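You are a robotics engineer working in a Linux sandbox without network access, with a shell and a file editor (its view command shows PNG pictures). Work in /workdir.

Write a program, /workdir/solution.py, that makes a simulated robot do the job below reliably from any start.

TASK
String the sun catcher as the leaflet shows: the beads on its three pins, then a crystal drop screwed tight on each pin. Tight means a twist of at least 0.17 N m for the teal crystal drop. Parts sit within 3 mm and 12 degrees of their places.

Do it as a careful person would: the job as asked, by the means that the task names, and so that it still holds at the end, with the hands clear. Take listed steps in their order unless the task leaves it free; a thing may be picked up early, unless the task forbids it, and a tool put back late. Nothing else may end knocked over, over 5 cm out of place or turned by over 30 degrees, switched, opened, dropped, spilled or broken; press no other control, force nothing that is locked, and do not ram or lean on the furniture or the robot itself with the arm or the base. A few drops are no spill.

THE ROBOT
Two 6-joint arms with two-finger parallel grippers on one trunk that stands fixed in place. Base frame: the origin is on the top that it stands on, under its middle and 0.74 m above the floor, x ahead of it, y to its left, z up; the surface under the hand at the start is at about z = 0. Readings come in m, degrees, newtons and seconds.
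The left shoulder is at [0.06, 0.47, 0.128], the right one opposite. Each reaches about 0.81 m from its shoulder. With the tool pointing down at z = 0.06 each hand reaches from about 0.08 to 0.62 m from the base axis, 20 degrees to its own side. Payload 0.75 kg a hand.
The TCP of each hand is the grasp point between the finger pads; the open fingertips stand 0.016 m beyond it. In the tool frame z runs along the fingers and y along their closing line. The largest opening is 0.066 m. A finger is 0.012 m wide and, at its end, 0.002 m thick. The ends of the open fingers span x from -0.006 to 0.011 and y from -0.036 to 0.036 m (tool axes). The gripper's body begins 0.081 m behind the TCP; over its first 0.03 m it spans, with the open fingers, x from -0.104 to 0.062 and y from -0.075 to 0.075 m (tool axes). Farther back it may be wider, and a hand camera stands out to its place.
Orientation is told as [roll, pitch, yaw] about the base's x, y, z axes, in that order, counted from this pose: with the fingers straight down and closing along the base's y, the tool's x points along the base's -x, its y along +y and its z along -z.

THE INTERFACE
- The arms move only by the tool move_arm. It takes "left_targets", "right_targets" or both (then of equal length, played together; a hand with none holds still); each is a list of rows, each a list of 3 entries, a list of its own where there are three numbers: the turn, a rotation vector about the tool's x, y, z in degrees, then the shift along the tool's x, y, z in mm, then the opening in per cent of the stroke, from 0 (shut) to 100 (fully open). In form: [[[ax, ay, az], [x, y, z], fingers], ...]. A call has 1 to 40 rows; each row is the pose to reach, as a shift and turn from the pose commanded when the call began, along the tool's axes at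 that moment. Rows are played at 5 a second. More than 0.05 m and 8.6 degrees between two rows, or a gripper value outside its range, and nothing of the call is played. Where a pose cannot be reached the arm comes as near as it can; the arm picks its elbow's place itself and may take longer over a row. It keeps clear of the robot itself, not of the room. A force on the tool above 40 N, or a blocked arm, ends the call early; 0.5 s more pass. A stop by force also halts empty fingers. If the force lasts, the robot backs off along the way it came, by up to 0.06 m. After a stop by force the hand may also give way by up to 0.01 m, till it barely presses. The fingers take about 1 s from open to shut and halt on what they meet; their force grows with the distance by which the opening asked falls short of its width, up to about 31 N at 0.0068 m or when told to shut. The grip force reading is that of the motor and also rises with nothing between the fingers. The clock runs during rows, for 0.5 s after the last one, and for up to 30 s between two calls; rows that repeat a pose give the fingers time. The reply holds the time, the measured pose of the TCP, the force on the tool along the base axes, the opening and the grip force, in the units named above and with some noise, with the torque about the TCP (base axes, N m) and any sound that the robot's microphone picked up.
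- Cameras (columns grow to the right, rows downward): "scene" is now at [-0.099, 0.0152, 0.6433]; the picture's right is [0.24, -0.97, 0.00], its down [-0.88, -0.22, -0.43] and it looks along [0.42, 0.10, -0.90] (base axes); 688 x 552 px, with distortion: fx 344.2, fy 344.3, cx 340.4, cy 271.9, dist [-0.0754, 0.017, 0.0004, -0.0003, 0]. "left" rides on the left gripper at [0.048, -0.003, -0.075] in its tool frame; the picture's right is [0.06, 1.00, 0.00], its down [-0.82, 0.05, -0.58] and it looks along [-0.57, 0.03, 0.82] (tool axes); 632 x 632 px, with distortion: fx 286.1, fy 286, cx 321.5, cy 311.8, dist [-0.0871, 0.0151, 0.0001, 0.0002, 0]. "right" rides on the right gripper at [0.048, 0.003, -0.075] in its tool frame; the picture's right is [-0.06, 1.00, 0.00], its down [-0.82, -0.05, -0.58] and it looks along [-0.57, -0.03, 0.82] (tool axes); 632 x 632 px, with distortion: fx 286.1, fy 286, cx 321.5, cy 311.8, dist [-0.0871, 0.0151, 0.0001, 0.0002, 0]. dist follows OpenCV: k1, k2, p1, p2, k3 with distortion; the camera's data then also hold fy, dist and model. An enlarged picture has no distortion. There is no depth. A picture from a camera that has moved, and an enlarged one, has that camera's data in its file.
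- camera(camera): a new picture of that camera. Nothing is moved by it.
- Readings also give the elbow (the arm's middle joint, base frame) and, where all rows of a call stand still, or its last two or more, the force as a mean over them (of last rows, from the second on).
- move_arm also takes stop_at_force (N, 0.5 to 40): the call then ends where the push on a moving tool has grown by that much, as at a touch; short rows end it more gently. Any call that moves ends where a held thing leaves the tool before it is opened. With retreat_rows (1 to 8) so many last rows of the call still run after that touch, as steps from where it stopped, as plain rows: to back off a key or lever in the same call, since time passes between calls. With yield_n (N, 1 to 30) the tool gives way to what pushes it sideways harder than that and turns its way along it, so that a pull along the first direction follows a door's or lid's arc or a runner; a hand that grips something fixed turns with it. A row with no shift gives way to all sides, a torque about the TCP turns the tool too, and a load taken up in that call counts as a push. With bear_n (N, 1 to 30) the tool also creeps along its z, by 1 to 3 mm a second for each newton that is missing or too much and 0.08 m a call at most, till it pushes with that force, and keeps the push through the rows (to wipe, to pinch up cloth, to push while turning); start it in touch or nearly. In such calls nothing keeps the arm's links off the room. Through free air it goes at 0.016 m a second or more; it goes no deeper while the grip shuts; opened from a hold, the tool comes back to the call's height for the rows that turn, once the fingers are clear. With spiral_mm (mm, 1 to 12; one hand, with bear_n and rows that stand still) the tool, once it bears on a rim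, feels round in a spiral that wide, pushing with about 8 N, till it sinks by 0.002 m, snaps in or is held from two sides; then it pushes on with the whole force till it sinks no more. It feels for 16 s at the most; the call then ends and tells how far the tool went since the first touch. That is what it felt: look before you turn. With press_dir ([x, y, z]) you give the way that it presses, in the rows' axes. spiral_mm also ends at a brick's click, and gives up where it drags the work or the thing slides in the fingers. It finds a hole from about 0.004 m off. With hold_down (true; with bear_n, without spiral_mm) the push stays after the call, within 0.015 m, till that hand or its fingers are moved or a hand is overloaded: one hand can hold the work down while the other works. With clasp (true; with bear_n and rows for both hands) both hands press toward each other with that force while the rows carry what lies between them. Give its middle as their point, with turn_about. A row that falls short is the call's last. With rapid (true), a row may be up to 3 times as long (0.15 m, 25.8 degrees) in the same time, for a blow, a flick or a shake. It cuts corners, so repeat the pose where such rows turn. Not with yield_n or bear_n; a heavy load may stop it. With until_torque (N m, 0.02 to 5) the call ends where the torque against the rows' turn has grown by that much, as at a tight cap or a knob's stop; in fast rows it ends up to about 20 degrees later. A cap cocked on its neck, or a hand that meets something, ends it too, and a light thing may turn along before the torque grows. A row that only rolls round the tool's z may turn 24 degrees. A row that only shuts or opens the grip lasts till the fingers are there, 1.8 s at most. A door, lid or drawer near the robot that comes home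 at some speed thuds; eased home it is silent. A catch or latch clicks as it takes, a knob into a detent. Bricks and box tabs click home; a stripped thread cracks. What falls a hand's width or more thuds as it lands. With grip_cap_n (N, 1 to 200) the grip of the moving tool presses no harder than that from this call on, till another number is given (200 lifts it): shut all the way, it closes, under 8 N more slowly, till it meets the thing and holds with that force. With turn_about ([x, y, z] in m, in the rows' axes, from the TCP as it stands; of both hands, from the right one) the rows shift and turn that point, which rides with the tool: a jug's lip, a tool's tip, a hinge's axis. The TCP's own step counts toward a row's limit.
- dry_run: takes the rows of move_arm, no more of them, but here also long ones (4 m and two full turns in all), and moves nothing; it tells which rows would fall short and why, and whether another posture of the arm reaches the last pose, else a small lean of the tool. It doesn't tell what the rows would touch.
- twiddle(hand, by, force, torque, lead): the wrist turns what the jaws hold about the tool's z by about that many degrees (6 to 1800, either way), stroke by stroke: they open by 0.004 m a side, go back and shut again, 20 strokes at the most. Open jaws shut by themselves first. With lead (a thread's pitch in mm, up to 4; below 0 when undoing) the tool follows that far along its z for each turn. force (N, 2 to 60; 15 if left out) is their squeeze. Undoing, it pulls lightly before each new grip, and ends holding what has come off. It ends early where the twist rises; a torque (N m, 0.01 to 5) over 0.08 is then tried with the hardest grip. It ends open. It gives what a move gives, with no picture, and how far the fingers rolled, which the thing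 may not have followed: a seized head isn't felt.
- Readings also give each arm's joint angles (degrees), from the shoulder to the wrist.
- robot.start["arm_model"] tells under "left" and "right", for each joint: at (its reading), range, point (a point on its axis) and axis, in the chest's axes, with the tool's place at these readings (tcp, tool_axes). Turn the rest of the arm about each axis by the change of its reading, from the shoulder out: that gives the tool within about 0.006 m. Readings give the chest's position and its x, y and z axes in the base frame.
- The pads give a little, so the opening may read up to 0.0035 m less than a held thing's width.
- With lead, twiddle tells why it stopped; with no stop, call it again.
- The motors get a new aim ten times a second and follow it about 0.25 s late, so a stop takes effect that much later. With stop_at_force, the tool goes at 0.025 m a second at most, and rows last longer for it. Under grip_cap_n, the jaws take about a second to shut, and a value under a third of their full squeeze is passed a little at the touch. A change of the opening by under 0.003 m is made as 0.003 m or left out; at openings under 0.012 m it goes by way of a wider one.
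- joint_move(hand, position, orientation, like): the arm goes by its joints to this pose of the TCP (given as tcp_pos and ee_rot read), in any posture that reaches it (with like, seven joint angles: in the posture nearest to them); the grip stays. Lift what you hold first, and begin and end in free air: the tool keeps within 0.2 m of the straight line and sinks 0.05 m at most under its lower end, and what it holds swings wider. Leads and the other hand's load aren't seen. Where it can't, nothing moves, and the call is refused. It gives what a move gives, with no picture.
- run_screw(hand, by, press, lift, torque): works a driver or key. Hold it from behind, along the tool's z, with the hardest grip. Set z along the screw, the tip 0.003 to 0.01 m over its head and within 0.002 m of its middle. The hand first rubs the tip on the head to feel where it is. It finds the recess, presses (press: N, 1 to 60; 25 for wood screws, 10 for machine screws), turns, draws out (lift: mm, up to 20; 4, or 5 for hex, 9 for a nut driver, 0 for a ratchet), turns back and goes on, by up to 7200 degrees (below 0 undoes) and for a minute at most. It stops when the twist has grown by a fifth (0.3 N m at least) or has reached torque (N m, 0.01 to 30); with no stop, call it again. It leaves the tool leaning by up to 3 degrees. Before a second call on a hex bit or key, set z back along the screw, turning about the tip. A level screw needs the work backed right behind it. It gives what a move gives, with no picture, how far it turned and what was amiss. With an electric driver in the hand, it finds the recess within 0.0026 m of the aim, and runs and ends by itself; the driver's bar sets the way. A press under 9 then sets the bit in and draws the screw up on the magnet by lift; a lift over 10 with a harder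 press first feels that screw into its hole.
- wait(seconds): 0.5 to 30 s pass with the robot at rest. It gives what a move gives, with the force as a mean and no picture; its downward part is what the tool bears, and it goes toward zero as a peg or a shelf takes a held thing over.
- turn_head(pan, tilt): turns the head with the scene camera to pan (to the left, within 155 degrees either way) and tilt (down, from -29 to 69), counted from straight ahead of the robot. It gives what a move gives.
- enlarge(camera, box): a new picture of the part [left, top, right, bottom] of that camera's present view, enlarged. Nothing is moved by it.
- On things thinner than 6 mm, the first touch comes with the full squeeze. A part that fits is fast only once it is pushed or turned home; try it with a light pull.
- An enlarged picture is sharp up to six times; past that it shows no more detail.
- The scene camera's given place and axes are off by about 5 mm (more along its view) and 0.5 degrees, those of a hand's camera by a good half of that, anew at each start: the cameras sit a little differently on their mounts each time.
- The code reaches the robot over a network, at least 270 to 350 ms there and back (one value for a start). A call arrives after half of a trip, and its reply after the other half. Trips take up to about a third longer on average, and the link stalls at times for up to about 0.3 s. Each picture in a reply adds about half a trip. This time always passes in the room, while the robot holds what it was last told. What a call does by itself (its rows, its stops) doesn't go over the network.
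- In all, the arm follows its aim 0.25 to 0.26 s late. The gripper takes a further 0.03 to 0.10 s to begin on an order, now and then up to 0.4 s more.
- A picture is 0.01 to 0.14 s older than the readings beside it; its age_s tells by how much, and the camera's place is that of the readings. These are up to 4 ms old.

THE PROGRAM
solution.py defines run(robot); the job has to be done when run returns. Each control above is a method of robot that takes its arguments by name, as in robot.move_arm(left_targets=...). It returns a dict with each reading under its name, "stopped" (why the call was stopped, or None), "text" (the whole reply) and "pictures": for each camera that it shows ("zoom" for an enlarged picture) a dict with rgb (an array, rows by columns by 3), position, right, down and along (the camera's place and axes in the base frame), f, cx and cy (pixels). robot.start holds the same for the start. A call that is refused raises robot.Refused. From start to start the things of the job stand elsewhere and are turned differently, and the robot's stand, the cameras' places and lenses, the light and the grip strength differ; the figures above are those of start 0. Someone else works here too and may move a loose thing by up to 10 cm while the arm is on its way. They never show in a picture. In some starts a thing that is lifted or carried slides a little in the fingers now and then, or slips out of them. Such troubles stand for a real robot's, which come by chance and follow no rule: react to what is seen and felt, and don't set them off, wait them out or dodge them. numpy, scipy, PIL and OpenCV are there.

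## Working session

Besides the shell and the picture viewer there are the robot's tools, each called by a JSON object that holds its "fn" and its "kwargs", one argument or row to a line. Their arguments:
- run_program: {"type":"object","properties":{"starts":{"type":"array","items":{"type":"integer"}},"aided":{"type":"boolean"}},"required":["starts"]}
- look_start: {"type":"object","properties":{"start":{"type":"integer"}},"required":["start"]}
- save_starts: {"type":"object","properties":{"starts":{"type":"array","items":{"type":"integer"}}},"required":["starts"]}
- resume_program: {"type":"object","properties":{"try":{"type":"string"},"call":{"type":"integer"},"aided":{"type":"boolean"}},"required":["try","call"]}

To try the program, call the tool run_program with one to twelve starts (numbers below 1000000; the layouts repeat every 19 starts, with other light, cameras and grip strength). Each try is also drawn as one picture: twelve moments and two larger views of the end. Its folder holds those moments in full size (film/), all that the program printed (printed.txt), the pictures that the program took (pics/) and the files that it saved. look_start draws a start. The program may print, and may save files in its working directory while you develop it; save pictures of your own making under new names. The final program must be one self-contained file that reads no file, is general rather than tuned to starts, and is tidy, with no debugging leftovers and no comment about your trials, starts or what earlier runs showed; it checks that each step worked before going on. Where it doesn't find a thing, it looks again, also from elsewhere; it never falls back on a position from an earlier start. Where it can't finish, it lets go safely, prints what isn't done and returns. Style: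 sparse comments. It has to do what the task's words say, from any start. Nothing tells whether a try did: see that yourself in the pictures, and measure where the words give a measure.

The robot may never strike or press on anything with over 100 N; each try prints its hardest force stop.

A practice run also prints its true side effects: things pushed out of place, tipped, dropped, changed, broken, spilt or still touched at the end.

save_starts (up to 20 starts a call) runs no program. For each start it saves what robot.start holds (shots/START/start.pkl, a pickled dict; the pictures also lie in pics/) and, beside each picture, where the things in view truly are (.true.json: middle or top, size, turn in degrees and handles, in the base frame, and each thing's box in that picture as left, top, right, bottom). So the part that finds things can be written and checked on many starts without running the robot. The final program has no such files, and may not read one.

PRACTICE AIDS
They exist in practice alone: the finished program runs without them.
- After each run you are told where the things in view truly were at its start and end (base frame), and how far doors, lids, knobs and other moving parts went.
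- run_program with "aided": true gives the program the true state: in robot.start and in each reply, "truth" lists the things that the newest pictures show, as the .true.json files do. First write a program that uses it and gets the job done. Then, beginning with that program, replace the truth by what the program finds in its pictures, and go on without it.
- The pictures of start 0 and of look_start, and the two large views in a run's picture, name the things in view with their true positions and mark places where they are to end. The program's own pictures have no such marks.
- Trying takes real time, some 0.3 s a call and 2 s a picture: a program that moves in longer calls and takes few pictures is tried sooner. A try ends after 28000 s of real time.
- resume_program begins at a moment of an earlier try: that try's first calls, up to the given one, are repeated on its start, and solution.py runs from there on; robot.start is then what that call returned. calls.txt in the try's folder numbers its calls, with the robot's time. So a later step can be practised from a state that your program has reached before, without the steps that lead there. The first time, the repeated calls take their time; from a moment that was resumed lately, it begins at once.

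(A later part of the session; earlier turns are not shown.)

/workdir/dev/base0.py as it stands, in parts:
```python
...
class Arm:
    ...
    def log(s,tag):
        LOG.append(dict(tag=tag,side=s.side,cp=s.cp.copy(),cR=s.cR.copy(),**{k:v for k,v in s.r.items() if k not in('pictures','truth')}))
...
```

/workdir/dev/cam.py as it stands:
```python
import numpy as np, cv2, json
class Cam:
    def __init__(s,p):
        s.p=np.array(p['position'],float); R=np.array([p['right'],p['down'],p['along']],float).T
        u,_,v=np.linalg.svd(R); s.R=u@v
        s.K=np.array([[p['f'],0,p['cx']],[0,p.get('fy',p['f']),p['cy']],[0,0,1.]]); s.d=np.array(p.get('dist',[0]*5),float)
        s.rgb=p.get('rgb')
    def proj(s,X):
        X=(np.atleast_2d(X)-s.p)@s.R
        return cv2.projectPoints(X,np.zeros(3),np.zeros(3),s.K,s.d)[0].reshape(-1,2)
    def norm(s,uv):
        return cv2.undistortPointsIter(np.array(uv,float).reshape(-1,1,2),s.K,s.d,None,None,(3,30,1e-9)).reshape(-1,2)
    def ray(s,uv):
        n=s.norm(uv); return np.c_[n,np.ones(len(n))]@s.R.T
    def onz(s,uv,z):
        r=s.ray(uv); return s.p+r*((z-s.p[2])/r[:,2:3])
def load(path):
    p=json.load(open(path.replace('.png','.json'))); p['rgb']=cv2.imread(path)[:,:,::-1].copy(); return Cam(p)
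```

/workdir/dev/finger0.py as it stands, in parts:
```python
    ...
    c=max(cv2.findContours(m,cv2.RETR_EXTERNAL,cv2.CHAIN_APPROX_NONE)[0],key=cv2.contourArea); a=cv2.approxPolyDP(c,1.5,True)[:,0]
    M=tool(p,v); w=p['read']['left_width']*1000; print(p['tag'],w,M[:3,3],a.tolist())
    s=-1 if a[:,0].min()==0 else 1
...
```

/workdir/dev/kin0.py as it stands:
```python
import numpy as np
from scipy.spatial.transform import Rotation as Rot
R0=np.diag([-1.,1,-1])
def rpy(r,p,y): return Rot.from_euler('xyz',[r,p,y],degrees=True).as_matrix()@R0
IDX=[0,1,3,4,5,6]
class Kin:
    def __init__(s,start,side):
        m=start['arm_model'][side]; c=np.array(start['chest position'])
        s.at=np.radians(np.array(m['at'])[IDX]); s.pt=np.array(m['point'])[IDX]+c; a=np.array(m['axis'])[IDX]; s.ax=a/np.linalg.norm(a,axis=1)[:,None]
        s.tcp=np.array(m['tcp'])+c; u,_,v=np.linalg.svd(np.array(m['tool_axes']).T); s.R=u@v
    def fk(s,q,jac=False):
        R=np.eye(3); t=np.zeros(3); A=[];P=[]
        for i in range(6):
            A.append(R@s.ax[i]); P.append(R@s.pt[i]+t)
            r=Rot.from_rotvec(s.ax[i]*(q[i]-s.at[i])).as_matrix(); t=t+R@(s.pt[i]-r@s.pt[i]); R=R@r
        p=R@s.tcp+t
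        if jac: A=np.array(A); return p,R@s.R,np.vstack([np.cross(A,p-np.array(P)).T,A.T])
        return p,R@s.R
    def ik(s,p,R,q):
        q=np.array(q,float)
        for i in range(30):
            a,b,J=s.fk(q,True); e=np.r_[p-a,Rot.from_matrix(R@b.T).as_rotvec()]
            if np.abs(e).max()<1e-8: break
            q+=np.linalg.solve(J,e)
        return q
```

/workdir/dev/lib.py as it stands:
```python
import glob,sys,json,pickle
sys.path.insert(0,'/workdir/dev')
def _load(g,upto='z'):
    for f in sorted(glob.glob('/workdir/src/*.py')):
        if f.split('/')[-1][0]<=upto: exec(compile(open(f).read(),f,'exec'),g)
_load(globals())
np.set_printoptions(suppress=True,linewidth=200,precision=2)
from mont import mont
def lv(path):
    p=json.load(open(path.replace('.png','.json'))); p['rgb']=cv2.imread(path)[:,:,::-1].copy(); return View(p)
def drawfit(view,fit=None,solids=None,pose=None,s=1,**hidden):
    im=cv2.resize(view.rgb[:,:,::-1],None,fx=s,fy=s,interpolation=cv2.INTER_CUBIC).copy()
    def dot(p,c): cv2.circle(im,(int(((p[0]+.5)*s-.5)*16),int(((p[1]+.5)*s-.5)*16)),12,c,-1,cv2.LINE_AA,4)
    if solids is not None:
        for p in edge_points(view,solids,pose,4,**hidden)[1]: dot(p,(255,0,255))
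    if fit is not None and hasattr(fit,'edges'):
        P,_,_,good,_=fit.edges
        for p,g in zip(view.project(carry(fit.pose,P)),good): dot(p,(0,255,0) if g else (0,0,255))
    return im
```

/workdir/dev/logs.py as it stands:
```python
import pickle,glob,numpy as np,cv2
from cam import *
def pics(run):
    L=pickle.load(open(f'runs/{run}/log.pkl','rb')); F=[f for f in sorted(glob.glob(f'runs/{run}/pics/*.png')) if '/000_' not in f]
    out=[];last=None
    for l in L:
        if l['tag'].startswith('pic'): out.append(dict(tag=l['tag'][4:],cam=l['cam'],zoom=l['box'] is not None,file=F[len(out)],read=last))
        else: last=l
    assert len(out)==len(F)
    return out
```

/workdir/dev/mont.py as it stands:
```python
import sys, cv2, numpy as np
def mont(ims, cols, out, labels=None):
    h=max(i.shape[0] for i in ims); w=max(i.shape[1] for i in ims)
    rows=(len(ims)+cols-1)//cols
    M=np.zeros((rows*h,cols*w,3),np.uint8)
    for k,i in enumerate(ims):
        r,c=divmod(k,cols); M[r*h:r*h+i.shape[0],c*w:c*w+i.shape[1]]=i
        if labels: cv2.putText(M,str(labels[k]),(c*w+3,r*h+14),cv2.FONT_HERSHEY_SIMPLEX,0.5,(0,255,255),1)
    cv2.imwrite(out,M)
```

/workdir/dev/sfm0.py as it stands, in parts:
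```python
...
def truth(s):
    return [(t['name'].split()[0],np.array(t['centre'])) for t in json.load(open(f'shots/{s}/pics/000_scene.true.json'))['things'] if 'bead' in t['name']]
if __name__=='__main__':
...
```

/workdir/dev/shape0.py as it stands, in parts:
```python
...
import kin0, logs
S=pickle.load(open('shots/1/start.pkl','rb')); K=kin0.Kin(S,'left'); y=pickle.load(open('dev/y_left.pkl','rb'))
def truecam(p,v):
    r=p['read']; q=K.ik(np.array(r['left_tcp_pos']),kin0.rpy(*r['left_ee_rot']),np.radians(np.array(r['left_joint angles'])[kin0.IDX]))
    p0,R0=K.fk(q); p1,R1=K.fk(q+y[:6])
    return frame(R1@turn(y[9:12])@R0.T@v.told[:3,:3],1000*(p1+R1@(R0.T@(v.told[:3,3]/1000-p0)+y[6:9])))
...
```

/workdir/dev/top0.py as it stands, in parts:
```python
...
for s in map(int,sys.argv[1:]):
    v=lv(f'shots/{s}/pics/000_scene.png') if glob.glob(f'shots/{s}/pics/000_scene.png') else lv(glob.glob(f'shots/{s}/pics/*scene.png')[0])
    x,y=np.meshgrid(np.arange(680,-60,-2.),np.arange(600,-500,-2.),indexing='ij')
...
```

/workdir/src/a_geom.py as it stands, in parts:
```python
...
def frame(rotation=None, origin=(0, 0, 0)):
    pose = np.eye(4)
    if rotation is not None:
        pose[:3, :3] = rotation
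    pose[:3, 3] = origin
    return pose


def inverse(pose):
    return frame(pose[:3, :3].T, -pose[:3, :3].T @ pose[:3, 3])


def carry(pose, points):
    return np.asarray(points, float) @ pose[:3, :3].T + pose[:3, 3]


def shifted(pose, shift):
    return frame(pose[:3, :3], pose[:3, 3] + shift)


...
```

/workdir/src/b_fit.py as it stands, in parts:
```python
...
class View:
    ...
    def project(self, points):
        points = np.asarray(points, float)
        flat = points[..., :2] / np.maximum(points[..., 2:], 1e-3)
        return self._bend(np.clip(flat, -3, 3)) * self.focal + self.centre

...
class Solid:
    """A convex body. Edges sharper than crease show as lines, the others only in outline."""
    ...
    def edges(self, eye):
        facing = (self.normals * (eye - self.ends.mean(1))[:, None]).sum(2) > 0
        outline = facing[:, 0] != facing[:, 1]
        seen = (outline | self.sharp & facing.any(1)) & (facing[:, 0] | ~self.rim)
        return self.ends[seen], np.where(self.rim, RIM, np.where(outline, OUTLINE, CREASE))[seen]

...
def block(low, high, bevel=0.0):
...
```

View /workdir/view/a.png

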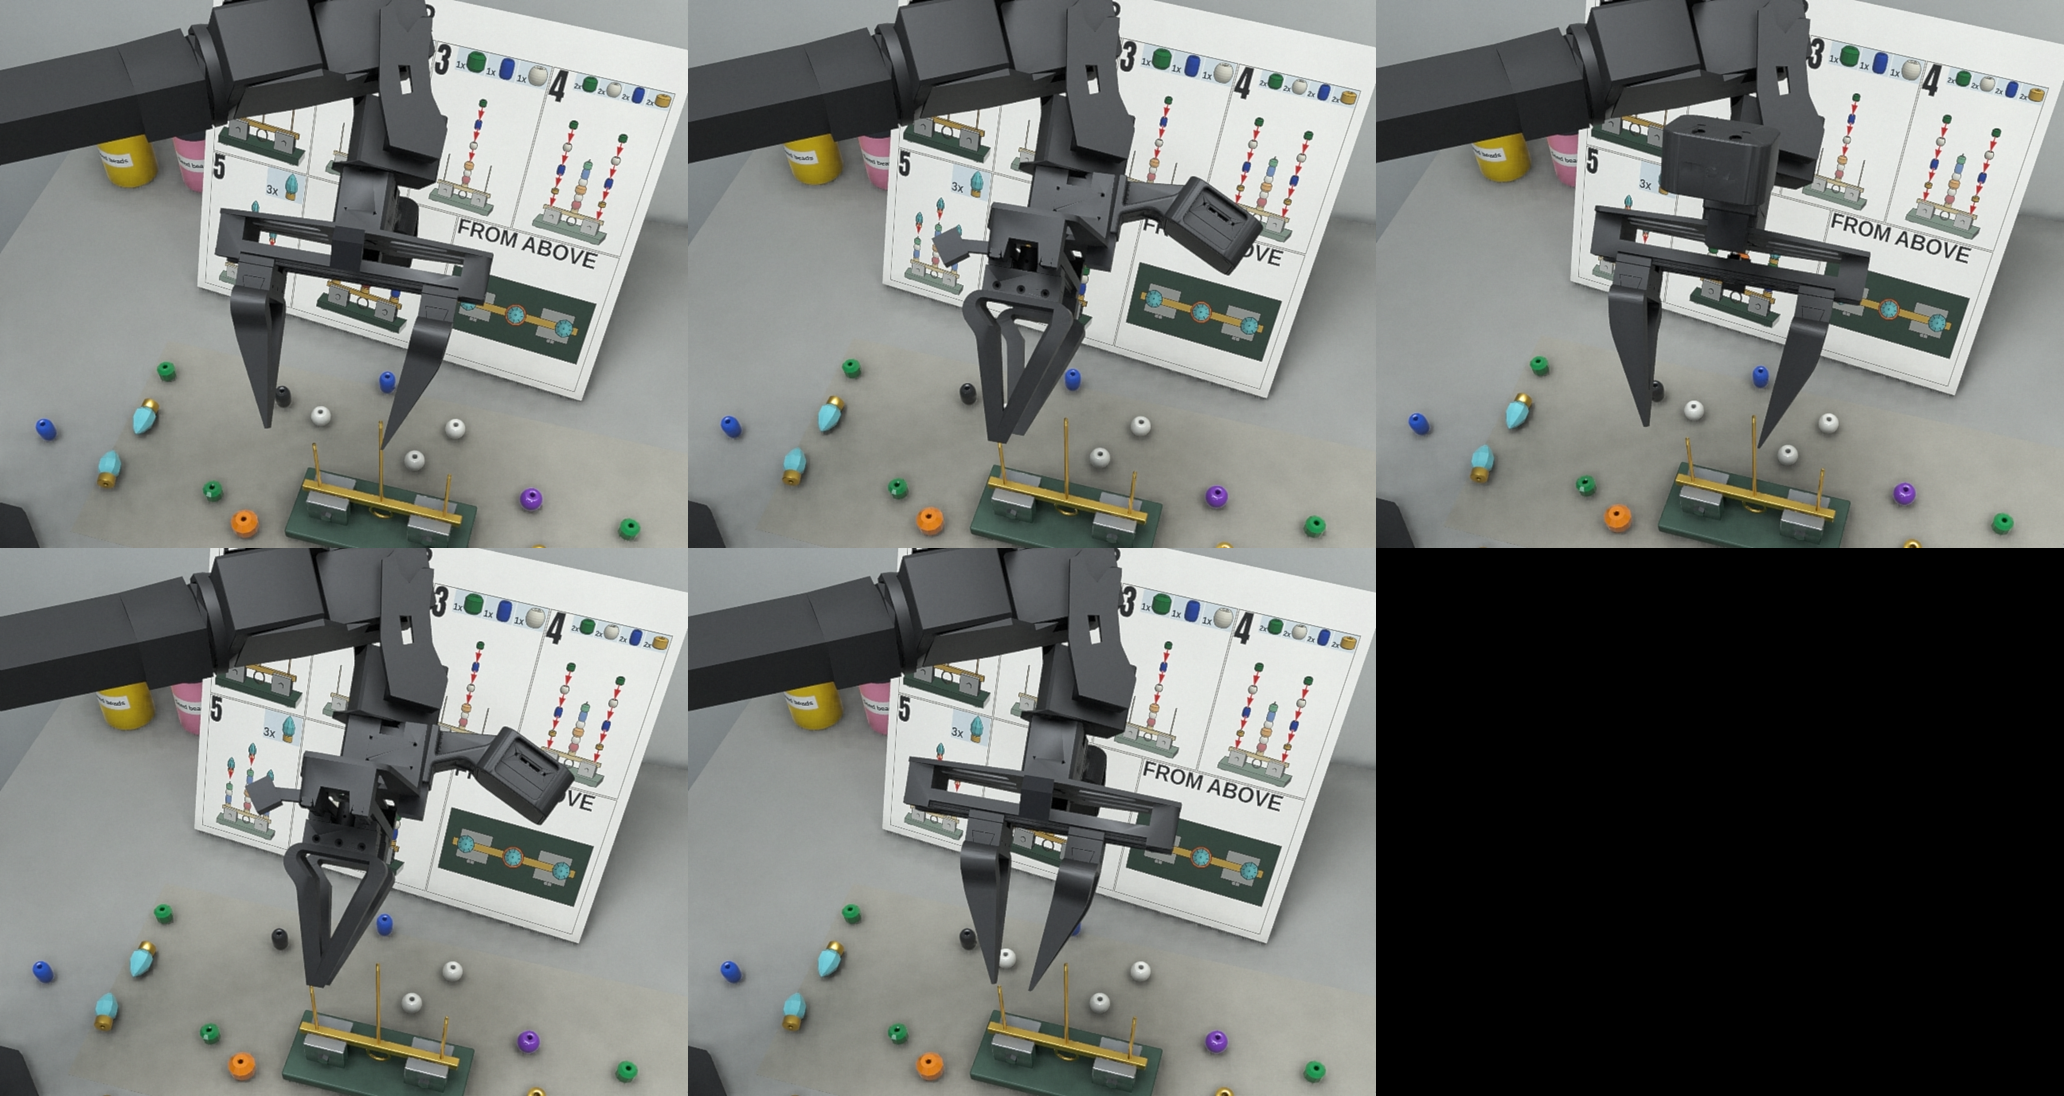

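```bash
cd /workdir; cat dev/shape0.py; cat > dev/hand0.py <<'E'
from lib import *
import logs,kin0
S=pickle.load(open('shots/1/start.pkl','rb')); K=kin0.Kin(S,'left'); y=pickle.load(open('dev/y_left.pkl','rb')); print(np.degrees(y[:6]),y[6:9]*1000,np.degrees(y[9:12]))
ims=[]
def boxes(w):
    out=[block([-26,-75,-100],[26,75,-66]),block([26,-11,-92],[62,5,-68]),block([-104,-23,-150],[-62,23,-100]),block([-62,-12,-135],[-30,12,-112]),block([-38,-24,-145],[20,24,-100])]
    for s in(-1,1): out.append(np.array([[x,s*(w/2+t),z] for x,t,z in [(-5,0,16),(5,0,16),(-5,2,16),(5,2,16),(-26,0,-48),(28,0,-48),(-26,22,-48),(28,22,-48),(-22,0,-66),(22,0,-66),(-22,22,-66),(22,22,-66)]]))
    return out
for p in [p for p in logs.pics('006_start1') if p['zoom']][:4]:
    v=lv(p['file']); r=p['read']; q=K.ik(np.array(r['left_tcp_pos']),kin0.rpy(*r['left_ee_rot']),np.radians(np.array(r['left_joint angles'])[kin0.IDX]))
    a,R=K.fk(q+y[:6]); T=inverse(v.told)@frame(R,a*1000); T=shifted(T,list(map(float,sys.argv[1:4]))); im=cv2.resize(v.rgb[:,:,::-1],None,fx=1.5,fy=1.5)
    for b in boxes(r['left_width']*1000):
        so=Solid(b,0.1)
        for e in so.edges(inverse(T)[:3,3])[0]:
            u=((v.project(carry(T,e))+.5)*1.5).astype(int); cv2.line(im,tuple(u[0].tolist()),tuple(u[1].tolist()),(0,255,255),1)
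    ims.append(im[100:720,280:920])
mont(ims,2,'view/a.png')
E
python3 dev/hand0.py 0 0 0
```

```text
from lib import *
import kin0, logs
S=pickle.load(open('shots/1/start.pkl','rb')); K=kin0.Kin(S,'left'); y=pickle.load(open('dev/y_left.pkl','rb'))
def truecam(p,v):
    r=p['read']; q=K.ik(np.array(r['left_tcp_pos']),kin0.rpy(*r['left_ee_rot']),np.radians(np.array(r['left_joint angles'])[kin0.IDX]))
    p0,R0=K.fk(q); p1,R1=K.fk(q+y[:6])
    return frame(R1@turn(y[9:12])@R0.T@v.told[:3,:3],1000*(p1+R1@(R0.T@(v.told[:3,3]/1000-p0)+y[6:9])))
def refine(make,par,data,free,prior=0.05,iters=4,W=None,win=(3,2,1.5)):
    """data: list of dict(view,pose,W,hidden). Joint fit of shape parameters."""
    par=dict(par)
    for it in range(iters):
        sol=make(par); H=np.eye(len(free))*prior; g=np.zeros(len(free)); mis=[]
        alt=[make({**par,k:par[k]+0.02}) for k in free]
        for d in data:
            f=Fit(d['view'],sol,d['pose'],d['W'],prior=d.get('prior'),windows=win,**d.get('hidden',{})); d['pose']=f.pose; d['fit']=f
            if f.share==0: continue
            P,pix,n,good,m=f.edges; ok=np.abs(m)<2.5; w=ok/(1+(m/0.8)**2)*np.where(good,1,0.4)
            A=np.concatenate([s.ends for s in sol]); a=A[:,0]; e=A[:,1]-a
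            t=np.clip(((P[:,None]-a)*e).sum(2)/(e*e).sum(1),0,1); k=np.linalg.norm(a+t[...,None]*e-P[:,None],axis=2).argmin(1); t=t[np.arange(len(P)),k]
            J=pixel_rates(d['view'],f.pose,P,n); B=[]
            from scipy.spatial import cKDTree
            for s2 in alt:
                V0=np.concatenate([s.allp if hasattr(s,'allp') else s.points for s in sol]); V1=np.concatenate([s.allp if hasattr(s,'allp') else s.points for s in s2]); tr=cKDTree(V0); D=(V1-V0)/0.02
                dP=D[tr.query(A[k,0])[1]]*(1-t[:,None])+D[tr.query(A[k,1])[1]]*t[:,None]
                B.append((J[:,:3]*(dP@f.pose[:3,:3].T)).sum(1))
            B=np.array(B).T; Hp=J.T@(J*w[:,None])/2+d['W']; X=J.T@(B*w[:,None])/2
            pr=d.get('prior'); gp=J.T@(w*m)/2-(d['W']@gap(f.pose,pr) if pr is not None else 0)
            H+=B.T@(B*w[:,None])/2-X.T@np.linalg.solve(Hp,X); g+=B.T@(w*m)/2-X.T@np.linalg.solve(Hp,gp); mis.append(m[good])
        st=np.linalg.solve(H,g)
        for k,x in zip(free,st): par[k]+=x
    print({k:round(float(v),2) for k,v in par.items()},'sd',np.sqrt(np.diag(np.linalg.inv(H))),'rms %.2f'%np.concatenate(mis).std(),'share',np.array([d['fit'].share for d in data]))
    return par
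[-1.02  0.19  0.42  3.09 -0.49  3.77] [ 2.79  3.54 -3.59] [ 0.62 -0.37 -0.04]
```

View /workdir/view/a.png

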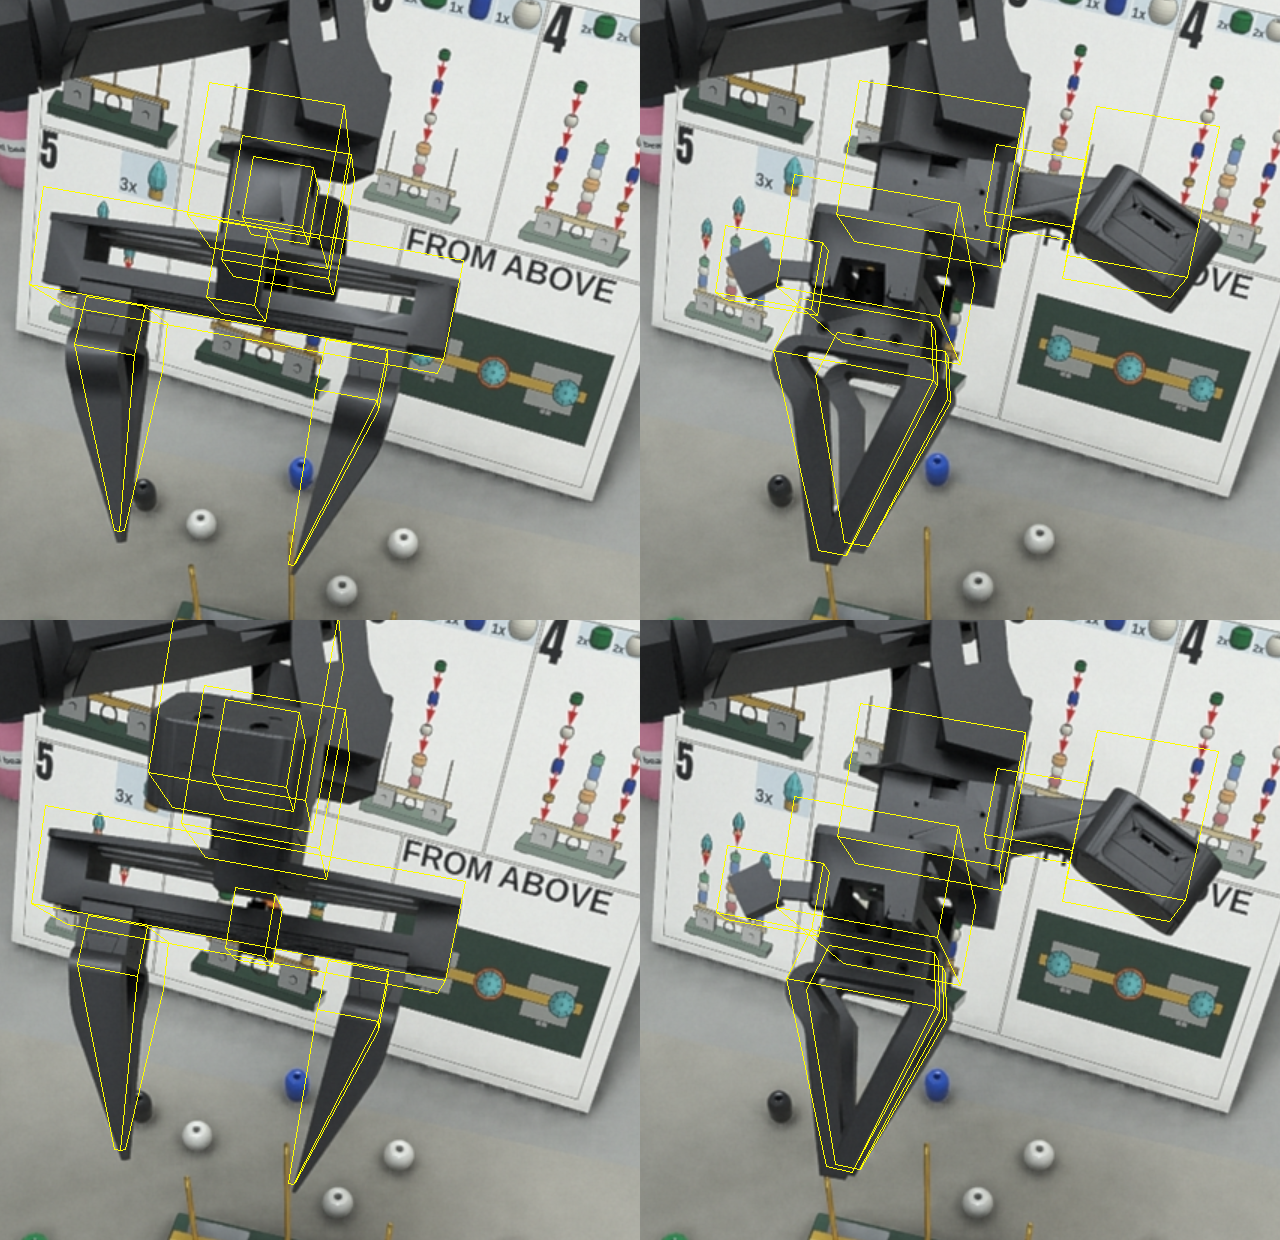

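```bash
cd /workdir
cat > dev/col0.py <<'E'
from lib import *
import collections
D=collections.defaultdict(list); near=[]
for s in range(19):
    v=lv(glob.glob(f'shots/{s}/pics/*scene.png')[0]); T=json.load(open(glob.glob(f'shots/{s}/pics/*scene.true.json')[0])); T=T if isinstance(T,list) else T[[k for k in T][0]]
    if s==0: print(T[0])
    C=np.array([t.get('centre',t.get('middle')) for t in T])*1000; d=np.linalg.norm(C[:,None,:2]-C[None,:,:2],axis=2)+np.eye(len(C))*999; near.append(d.min())
    for cam in ('scene','left','right'):
        f=glob.glob(f'shots/{s}/pics/*{cam}.png')[0]; v=lv(f); T=json.load(open(f.replace('.png','.true.json'))); T=T if isinstance(T,list) else T[[k for k in T][0]]
        l=np.log(v.rgb.astype('f4')+8); bg=np.log(cv2.medianBlur(v.rgb,61).astype('f4')+8)
        for t in T:
            b=t['box']; b=[int(x) for x in b]
            if min(b[2]-b[0],b[3]-b[1])<7 or min(b)<2 or b[3]>v.size[1]-3 or b[2]>v.size[0]-3: continue
            u,w=(b[0]+b[2])/2,(b[1]+b[3])/2; r=min(b[2]-b[0],b[3]-b[1])*0.36; Y,X=np.mgrid[:l.shape[0],:l.shape[1]]; m=np.hypot(X-u+.5,Y-w+.5)<r
            p=(l-bg)[m]; D[t['name'].split()[0],cam=='scene'].append(np.r_[np.median(p[:,0]-p[:,1]),np.median(p[:,2]-p[:,1]),np.median(p.mean(1)),np.percentile(p.mean(1),80),np.exp(bg[int(w),int(u)].mean())])
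print(np.array(near))
for k in sorted(D):
    A=np.array(D[k]); ang=np.degrees(np.arctan2(A[:,1],A[:,0])); sat=np.hypot(A[:,0],A[:,1])
    if k[0] in('teal','green'): ang%=360
    print(k,len(A),'ang',np.percentile(ang,[3,50,97]).round(),'sat',np.percentile(sat,[3,50,97]),'light',np.percentile(A[:,2],[3,50,97]),'l80',np.percentile(A[:,3],[3,50]),'bg',np.percentile(A[:,4],[3,50,97]).round())
E
python3 dev/col0.py; python3 - <<'E'
import cv2,glob,sys
sys.path.insert(0,'dev'); from mont import mont
a=cv2.imread(glob.glob('shots/2/pics/*scene.png')[0]); b=cv2.imread(glob.glob('shots/6/pics/*scene.png')[0])
mont([cv2.resize(np_,None,fx=1.3,fy=1.3,interpolation=cv2.INTER_CUBIC) for np_ in (a,b)],2,'view/a.png')
E
```

```text
Traceback (most recent call last):
  File "/workdir/dev/col0.py", line 6, in <module>
    if s==0: print(T[0])
                   ~^^^
TypeError: 'float' object is not subscriptable
```

View /workdir/view/a.png

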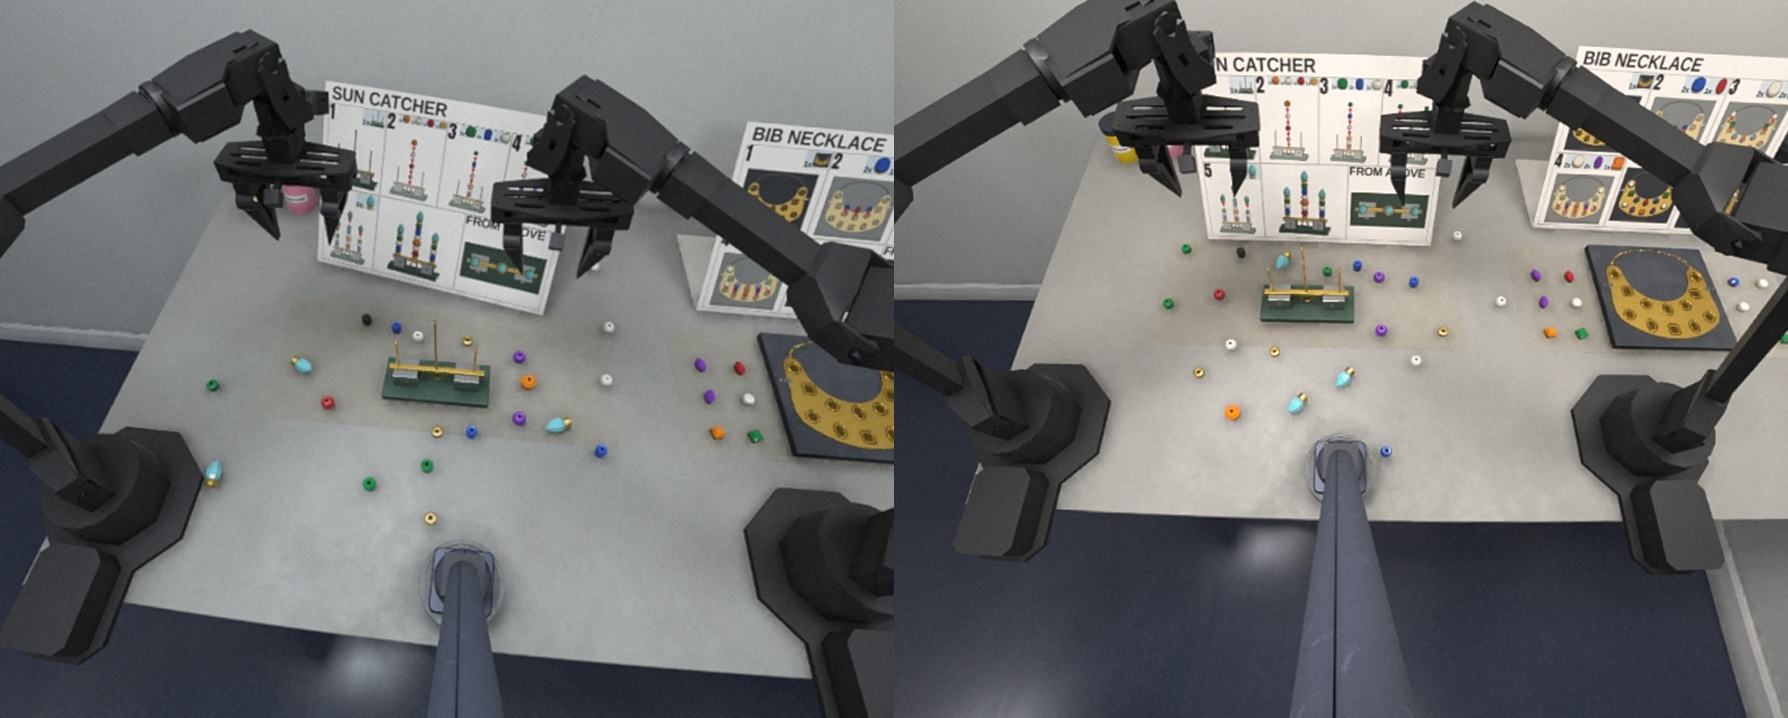

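```bash
cd /workdir; python3 -c "
import json,glob
T=json.load(open(glob.glob('shots/0/pics/*scene.true.json')[0])); print(T.keys()); print([ (k,v[0]) for k,v in T.items() if isinstance(v,list)])"; sed -i 's/T=T if isinstance(T,list) else T\[\[k for k in T\]\[0\]\]/T=[x for x in T.values() if isinstance(x,list)][0]/g; s/^    if s==0: print(T\[0\])//' dev/col0.py; python3 dev/col0.py
```

```text
dict_keys(['time_s', 'things'])
[('things', {'name': 'gold spacer bead', 'centre': [0.302, 0.445, 0.005], 'size': [0.016, 0.016, 0.01], 'yaw': -139.0, 'tilt': 0, 'foot_top_z': [0.0, 0.01], 'box': [198, 193, 206, 201]})]Traceback (most recent call last):
  File "/workdir/dev/col0.py", line 12, in <module>
    b=t['box']; b=[int(x) for x in b]
      ~^^^^^^^
KeyError: 'box'
```

```bash
cd /workdir; sed -i "s/b=t\['box'\];/b=t.get('box',[0,0,0,0]);/" dev/col0.py; python3 dev/col0.py
```

```text
[49.24 47.17 39.22 43.46 43.93 54.71 55.11 43.38 46.24 46.53 47.85 49.19 59.   40.8  62.82 47.01 41.11 50.7  59.54]
('blue', False) 58 ang [113. 120. 122.] sat [0.53 0.78 0.86] light [-0.63 -0.48 -0.16] l80 [-0.48 -0.34] bg [114. 154. 192.]
('blue', True) 57 ang [115. 119. 121.] sat [0.66 0.74 0.82] light [-0.69 -0.58 -0.43] l80 [-0.5  -0.43] bg [138. 167. 198.]
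('gold', False) 41 ang [-79. -76. -74.] sat [0.25 0.5  0.7 ] light [-0.32 -0.04  0.25] l80 [0.07 0.23] bg [132. 165. 188.]
('gold', True) 52 ang [-76. -74. -71.] sat [0.31 0.39 0.52] light [-0.25 -0.09  0.09] l80 [0.01 0.14] bg [146. 170. 206.]
('green', False) 46 ang [157. 203. 207.] sat [0.07 1.01 1.29] light [-0.76 -0.6   0.34] l80 [-0.68 -0.49] bg [117. 158. 184.]
('green', True) 57 ang [203. 206. 208.] sat [0.63 0.89 1.26] light [-0.82 -0.61 -0.46] l80 [-0.75 -0.53] bg [136. 175. 201.]
('orange', False) 14 ang [-70. -64. -20.] sat [0.16 1.05 1.34] light [-0.45 -0.3   0.33] l80 [-0.34 -0.22] bg [117. 151. 166.]
('orange', True) 19 ang [-70. -61. -54.] sat [0.72 0.93 1.39] light [-0.48 -0.3  -0.18] l80 [-0.4  -0.24] bg [145. 162. 205.]
('red', False) 18 ang [5. 8. 9.] sat [0.62 0.9  1.01] light [-0.66 -0.52 -0.25] l80 [-0.4  -0.27] bg [125. 151. 185.]
('red', True) 19 ang [5. 7. 8.] sat [0.6  0.83 0.96] light [-0.67 -0.54 -0.37] l80 [-0.43 -0.33] bg [138. 168. 204.]
('teal', False) 18 ang [167. 168. 207.] sat [0.2  0.44 0.49] light [-0.15  0.14  0.19] l80 [0.08 0.19] bg [120. 155. 176.]
('teal', True) 19 ang [167. 171. 187.] sat [0.18 0.38 0.46] light [-0.07  0.08  0.15] l80 [0.08 0.15] bg [139. 172. 203.]
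('white', False) 58 ang [-56. 101. 117.] sat [0.   0.03 0.05] light [0.18 0.32 0.43] l80 [0.28 0.42] bg [131. 158. 194.]
('white', True) 75 ang [-33.  80. 109.] sat [0.   0.02 0.05] light [0.19 0.27 0.35] l80 [0.22 0.34] bg [137. 176. 208.]
```

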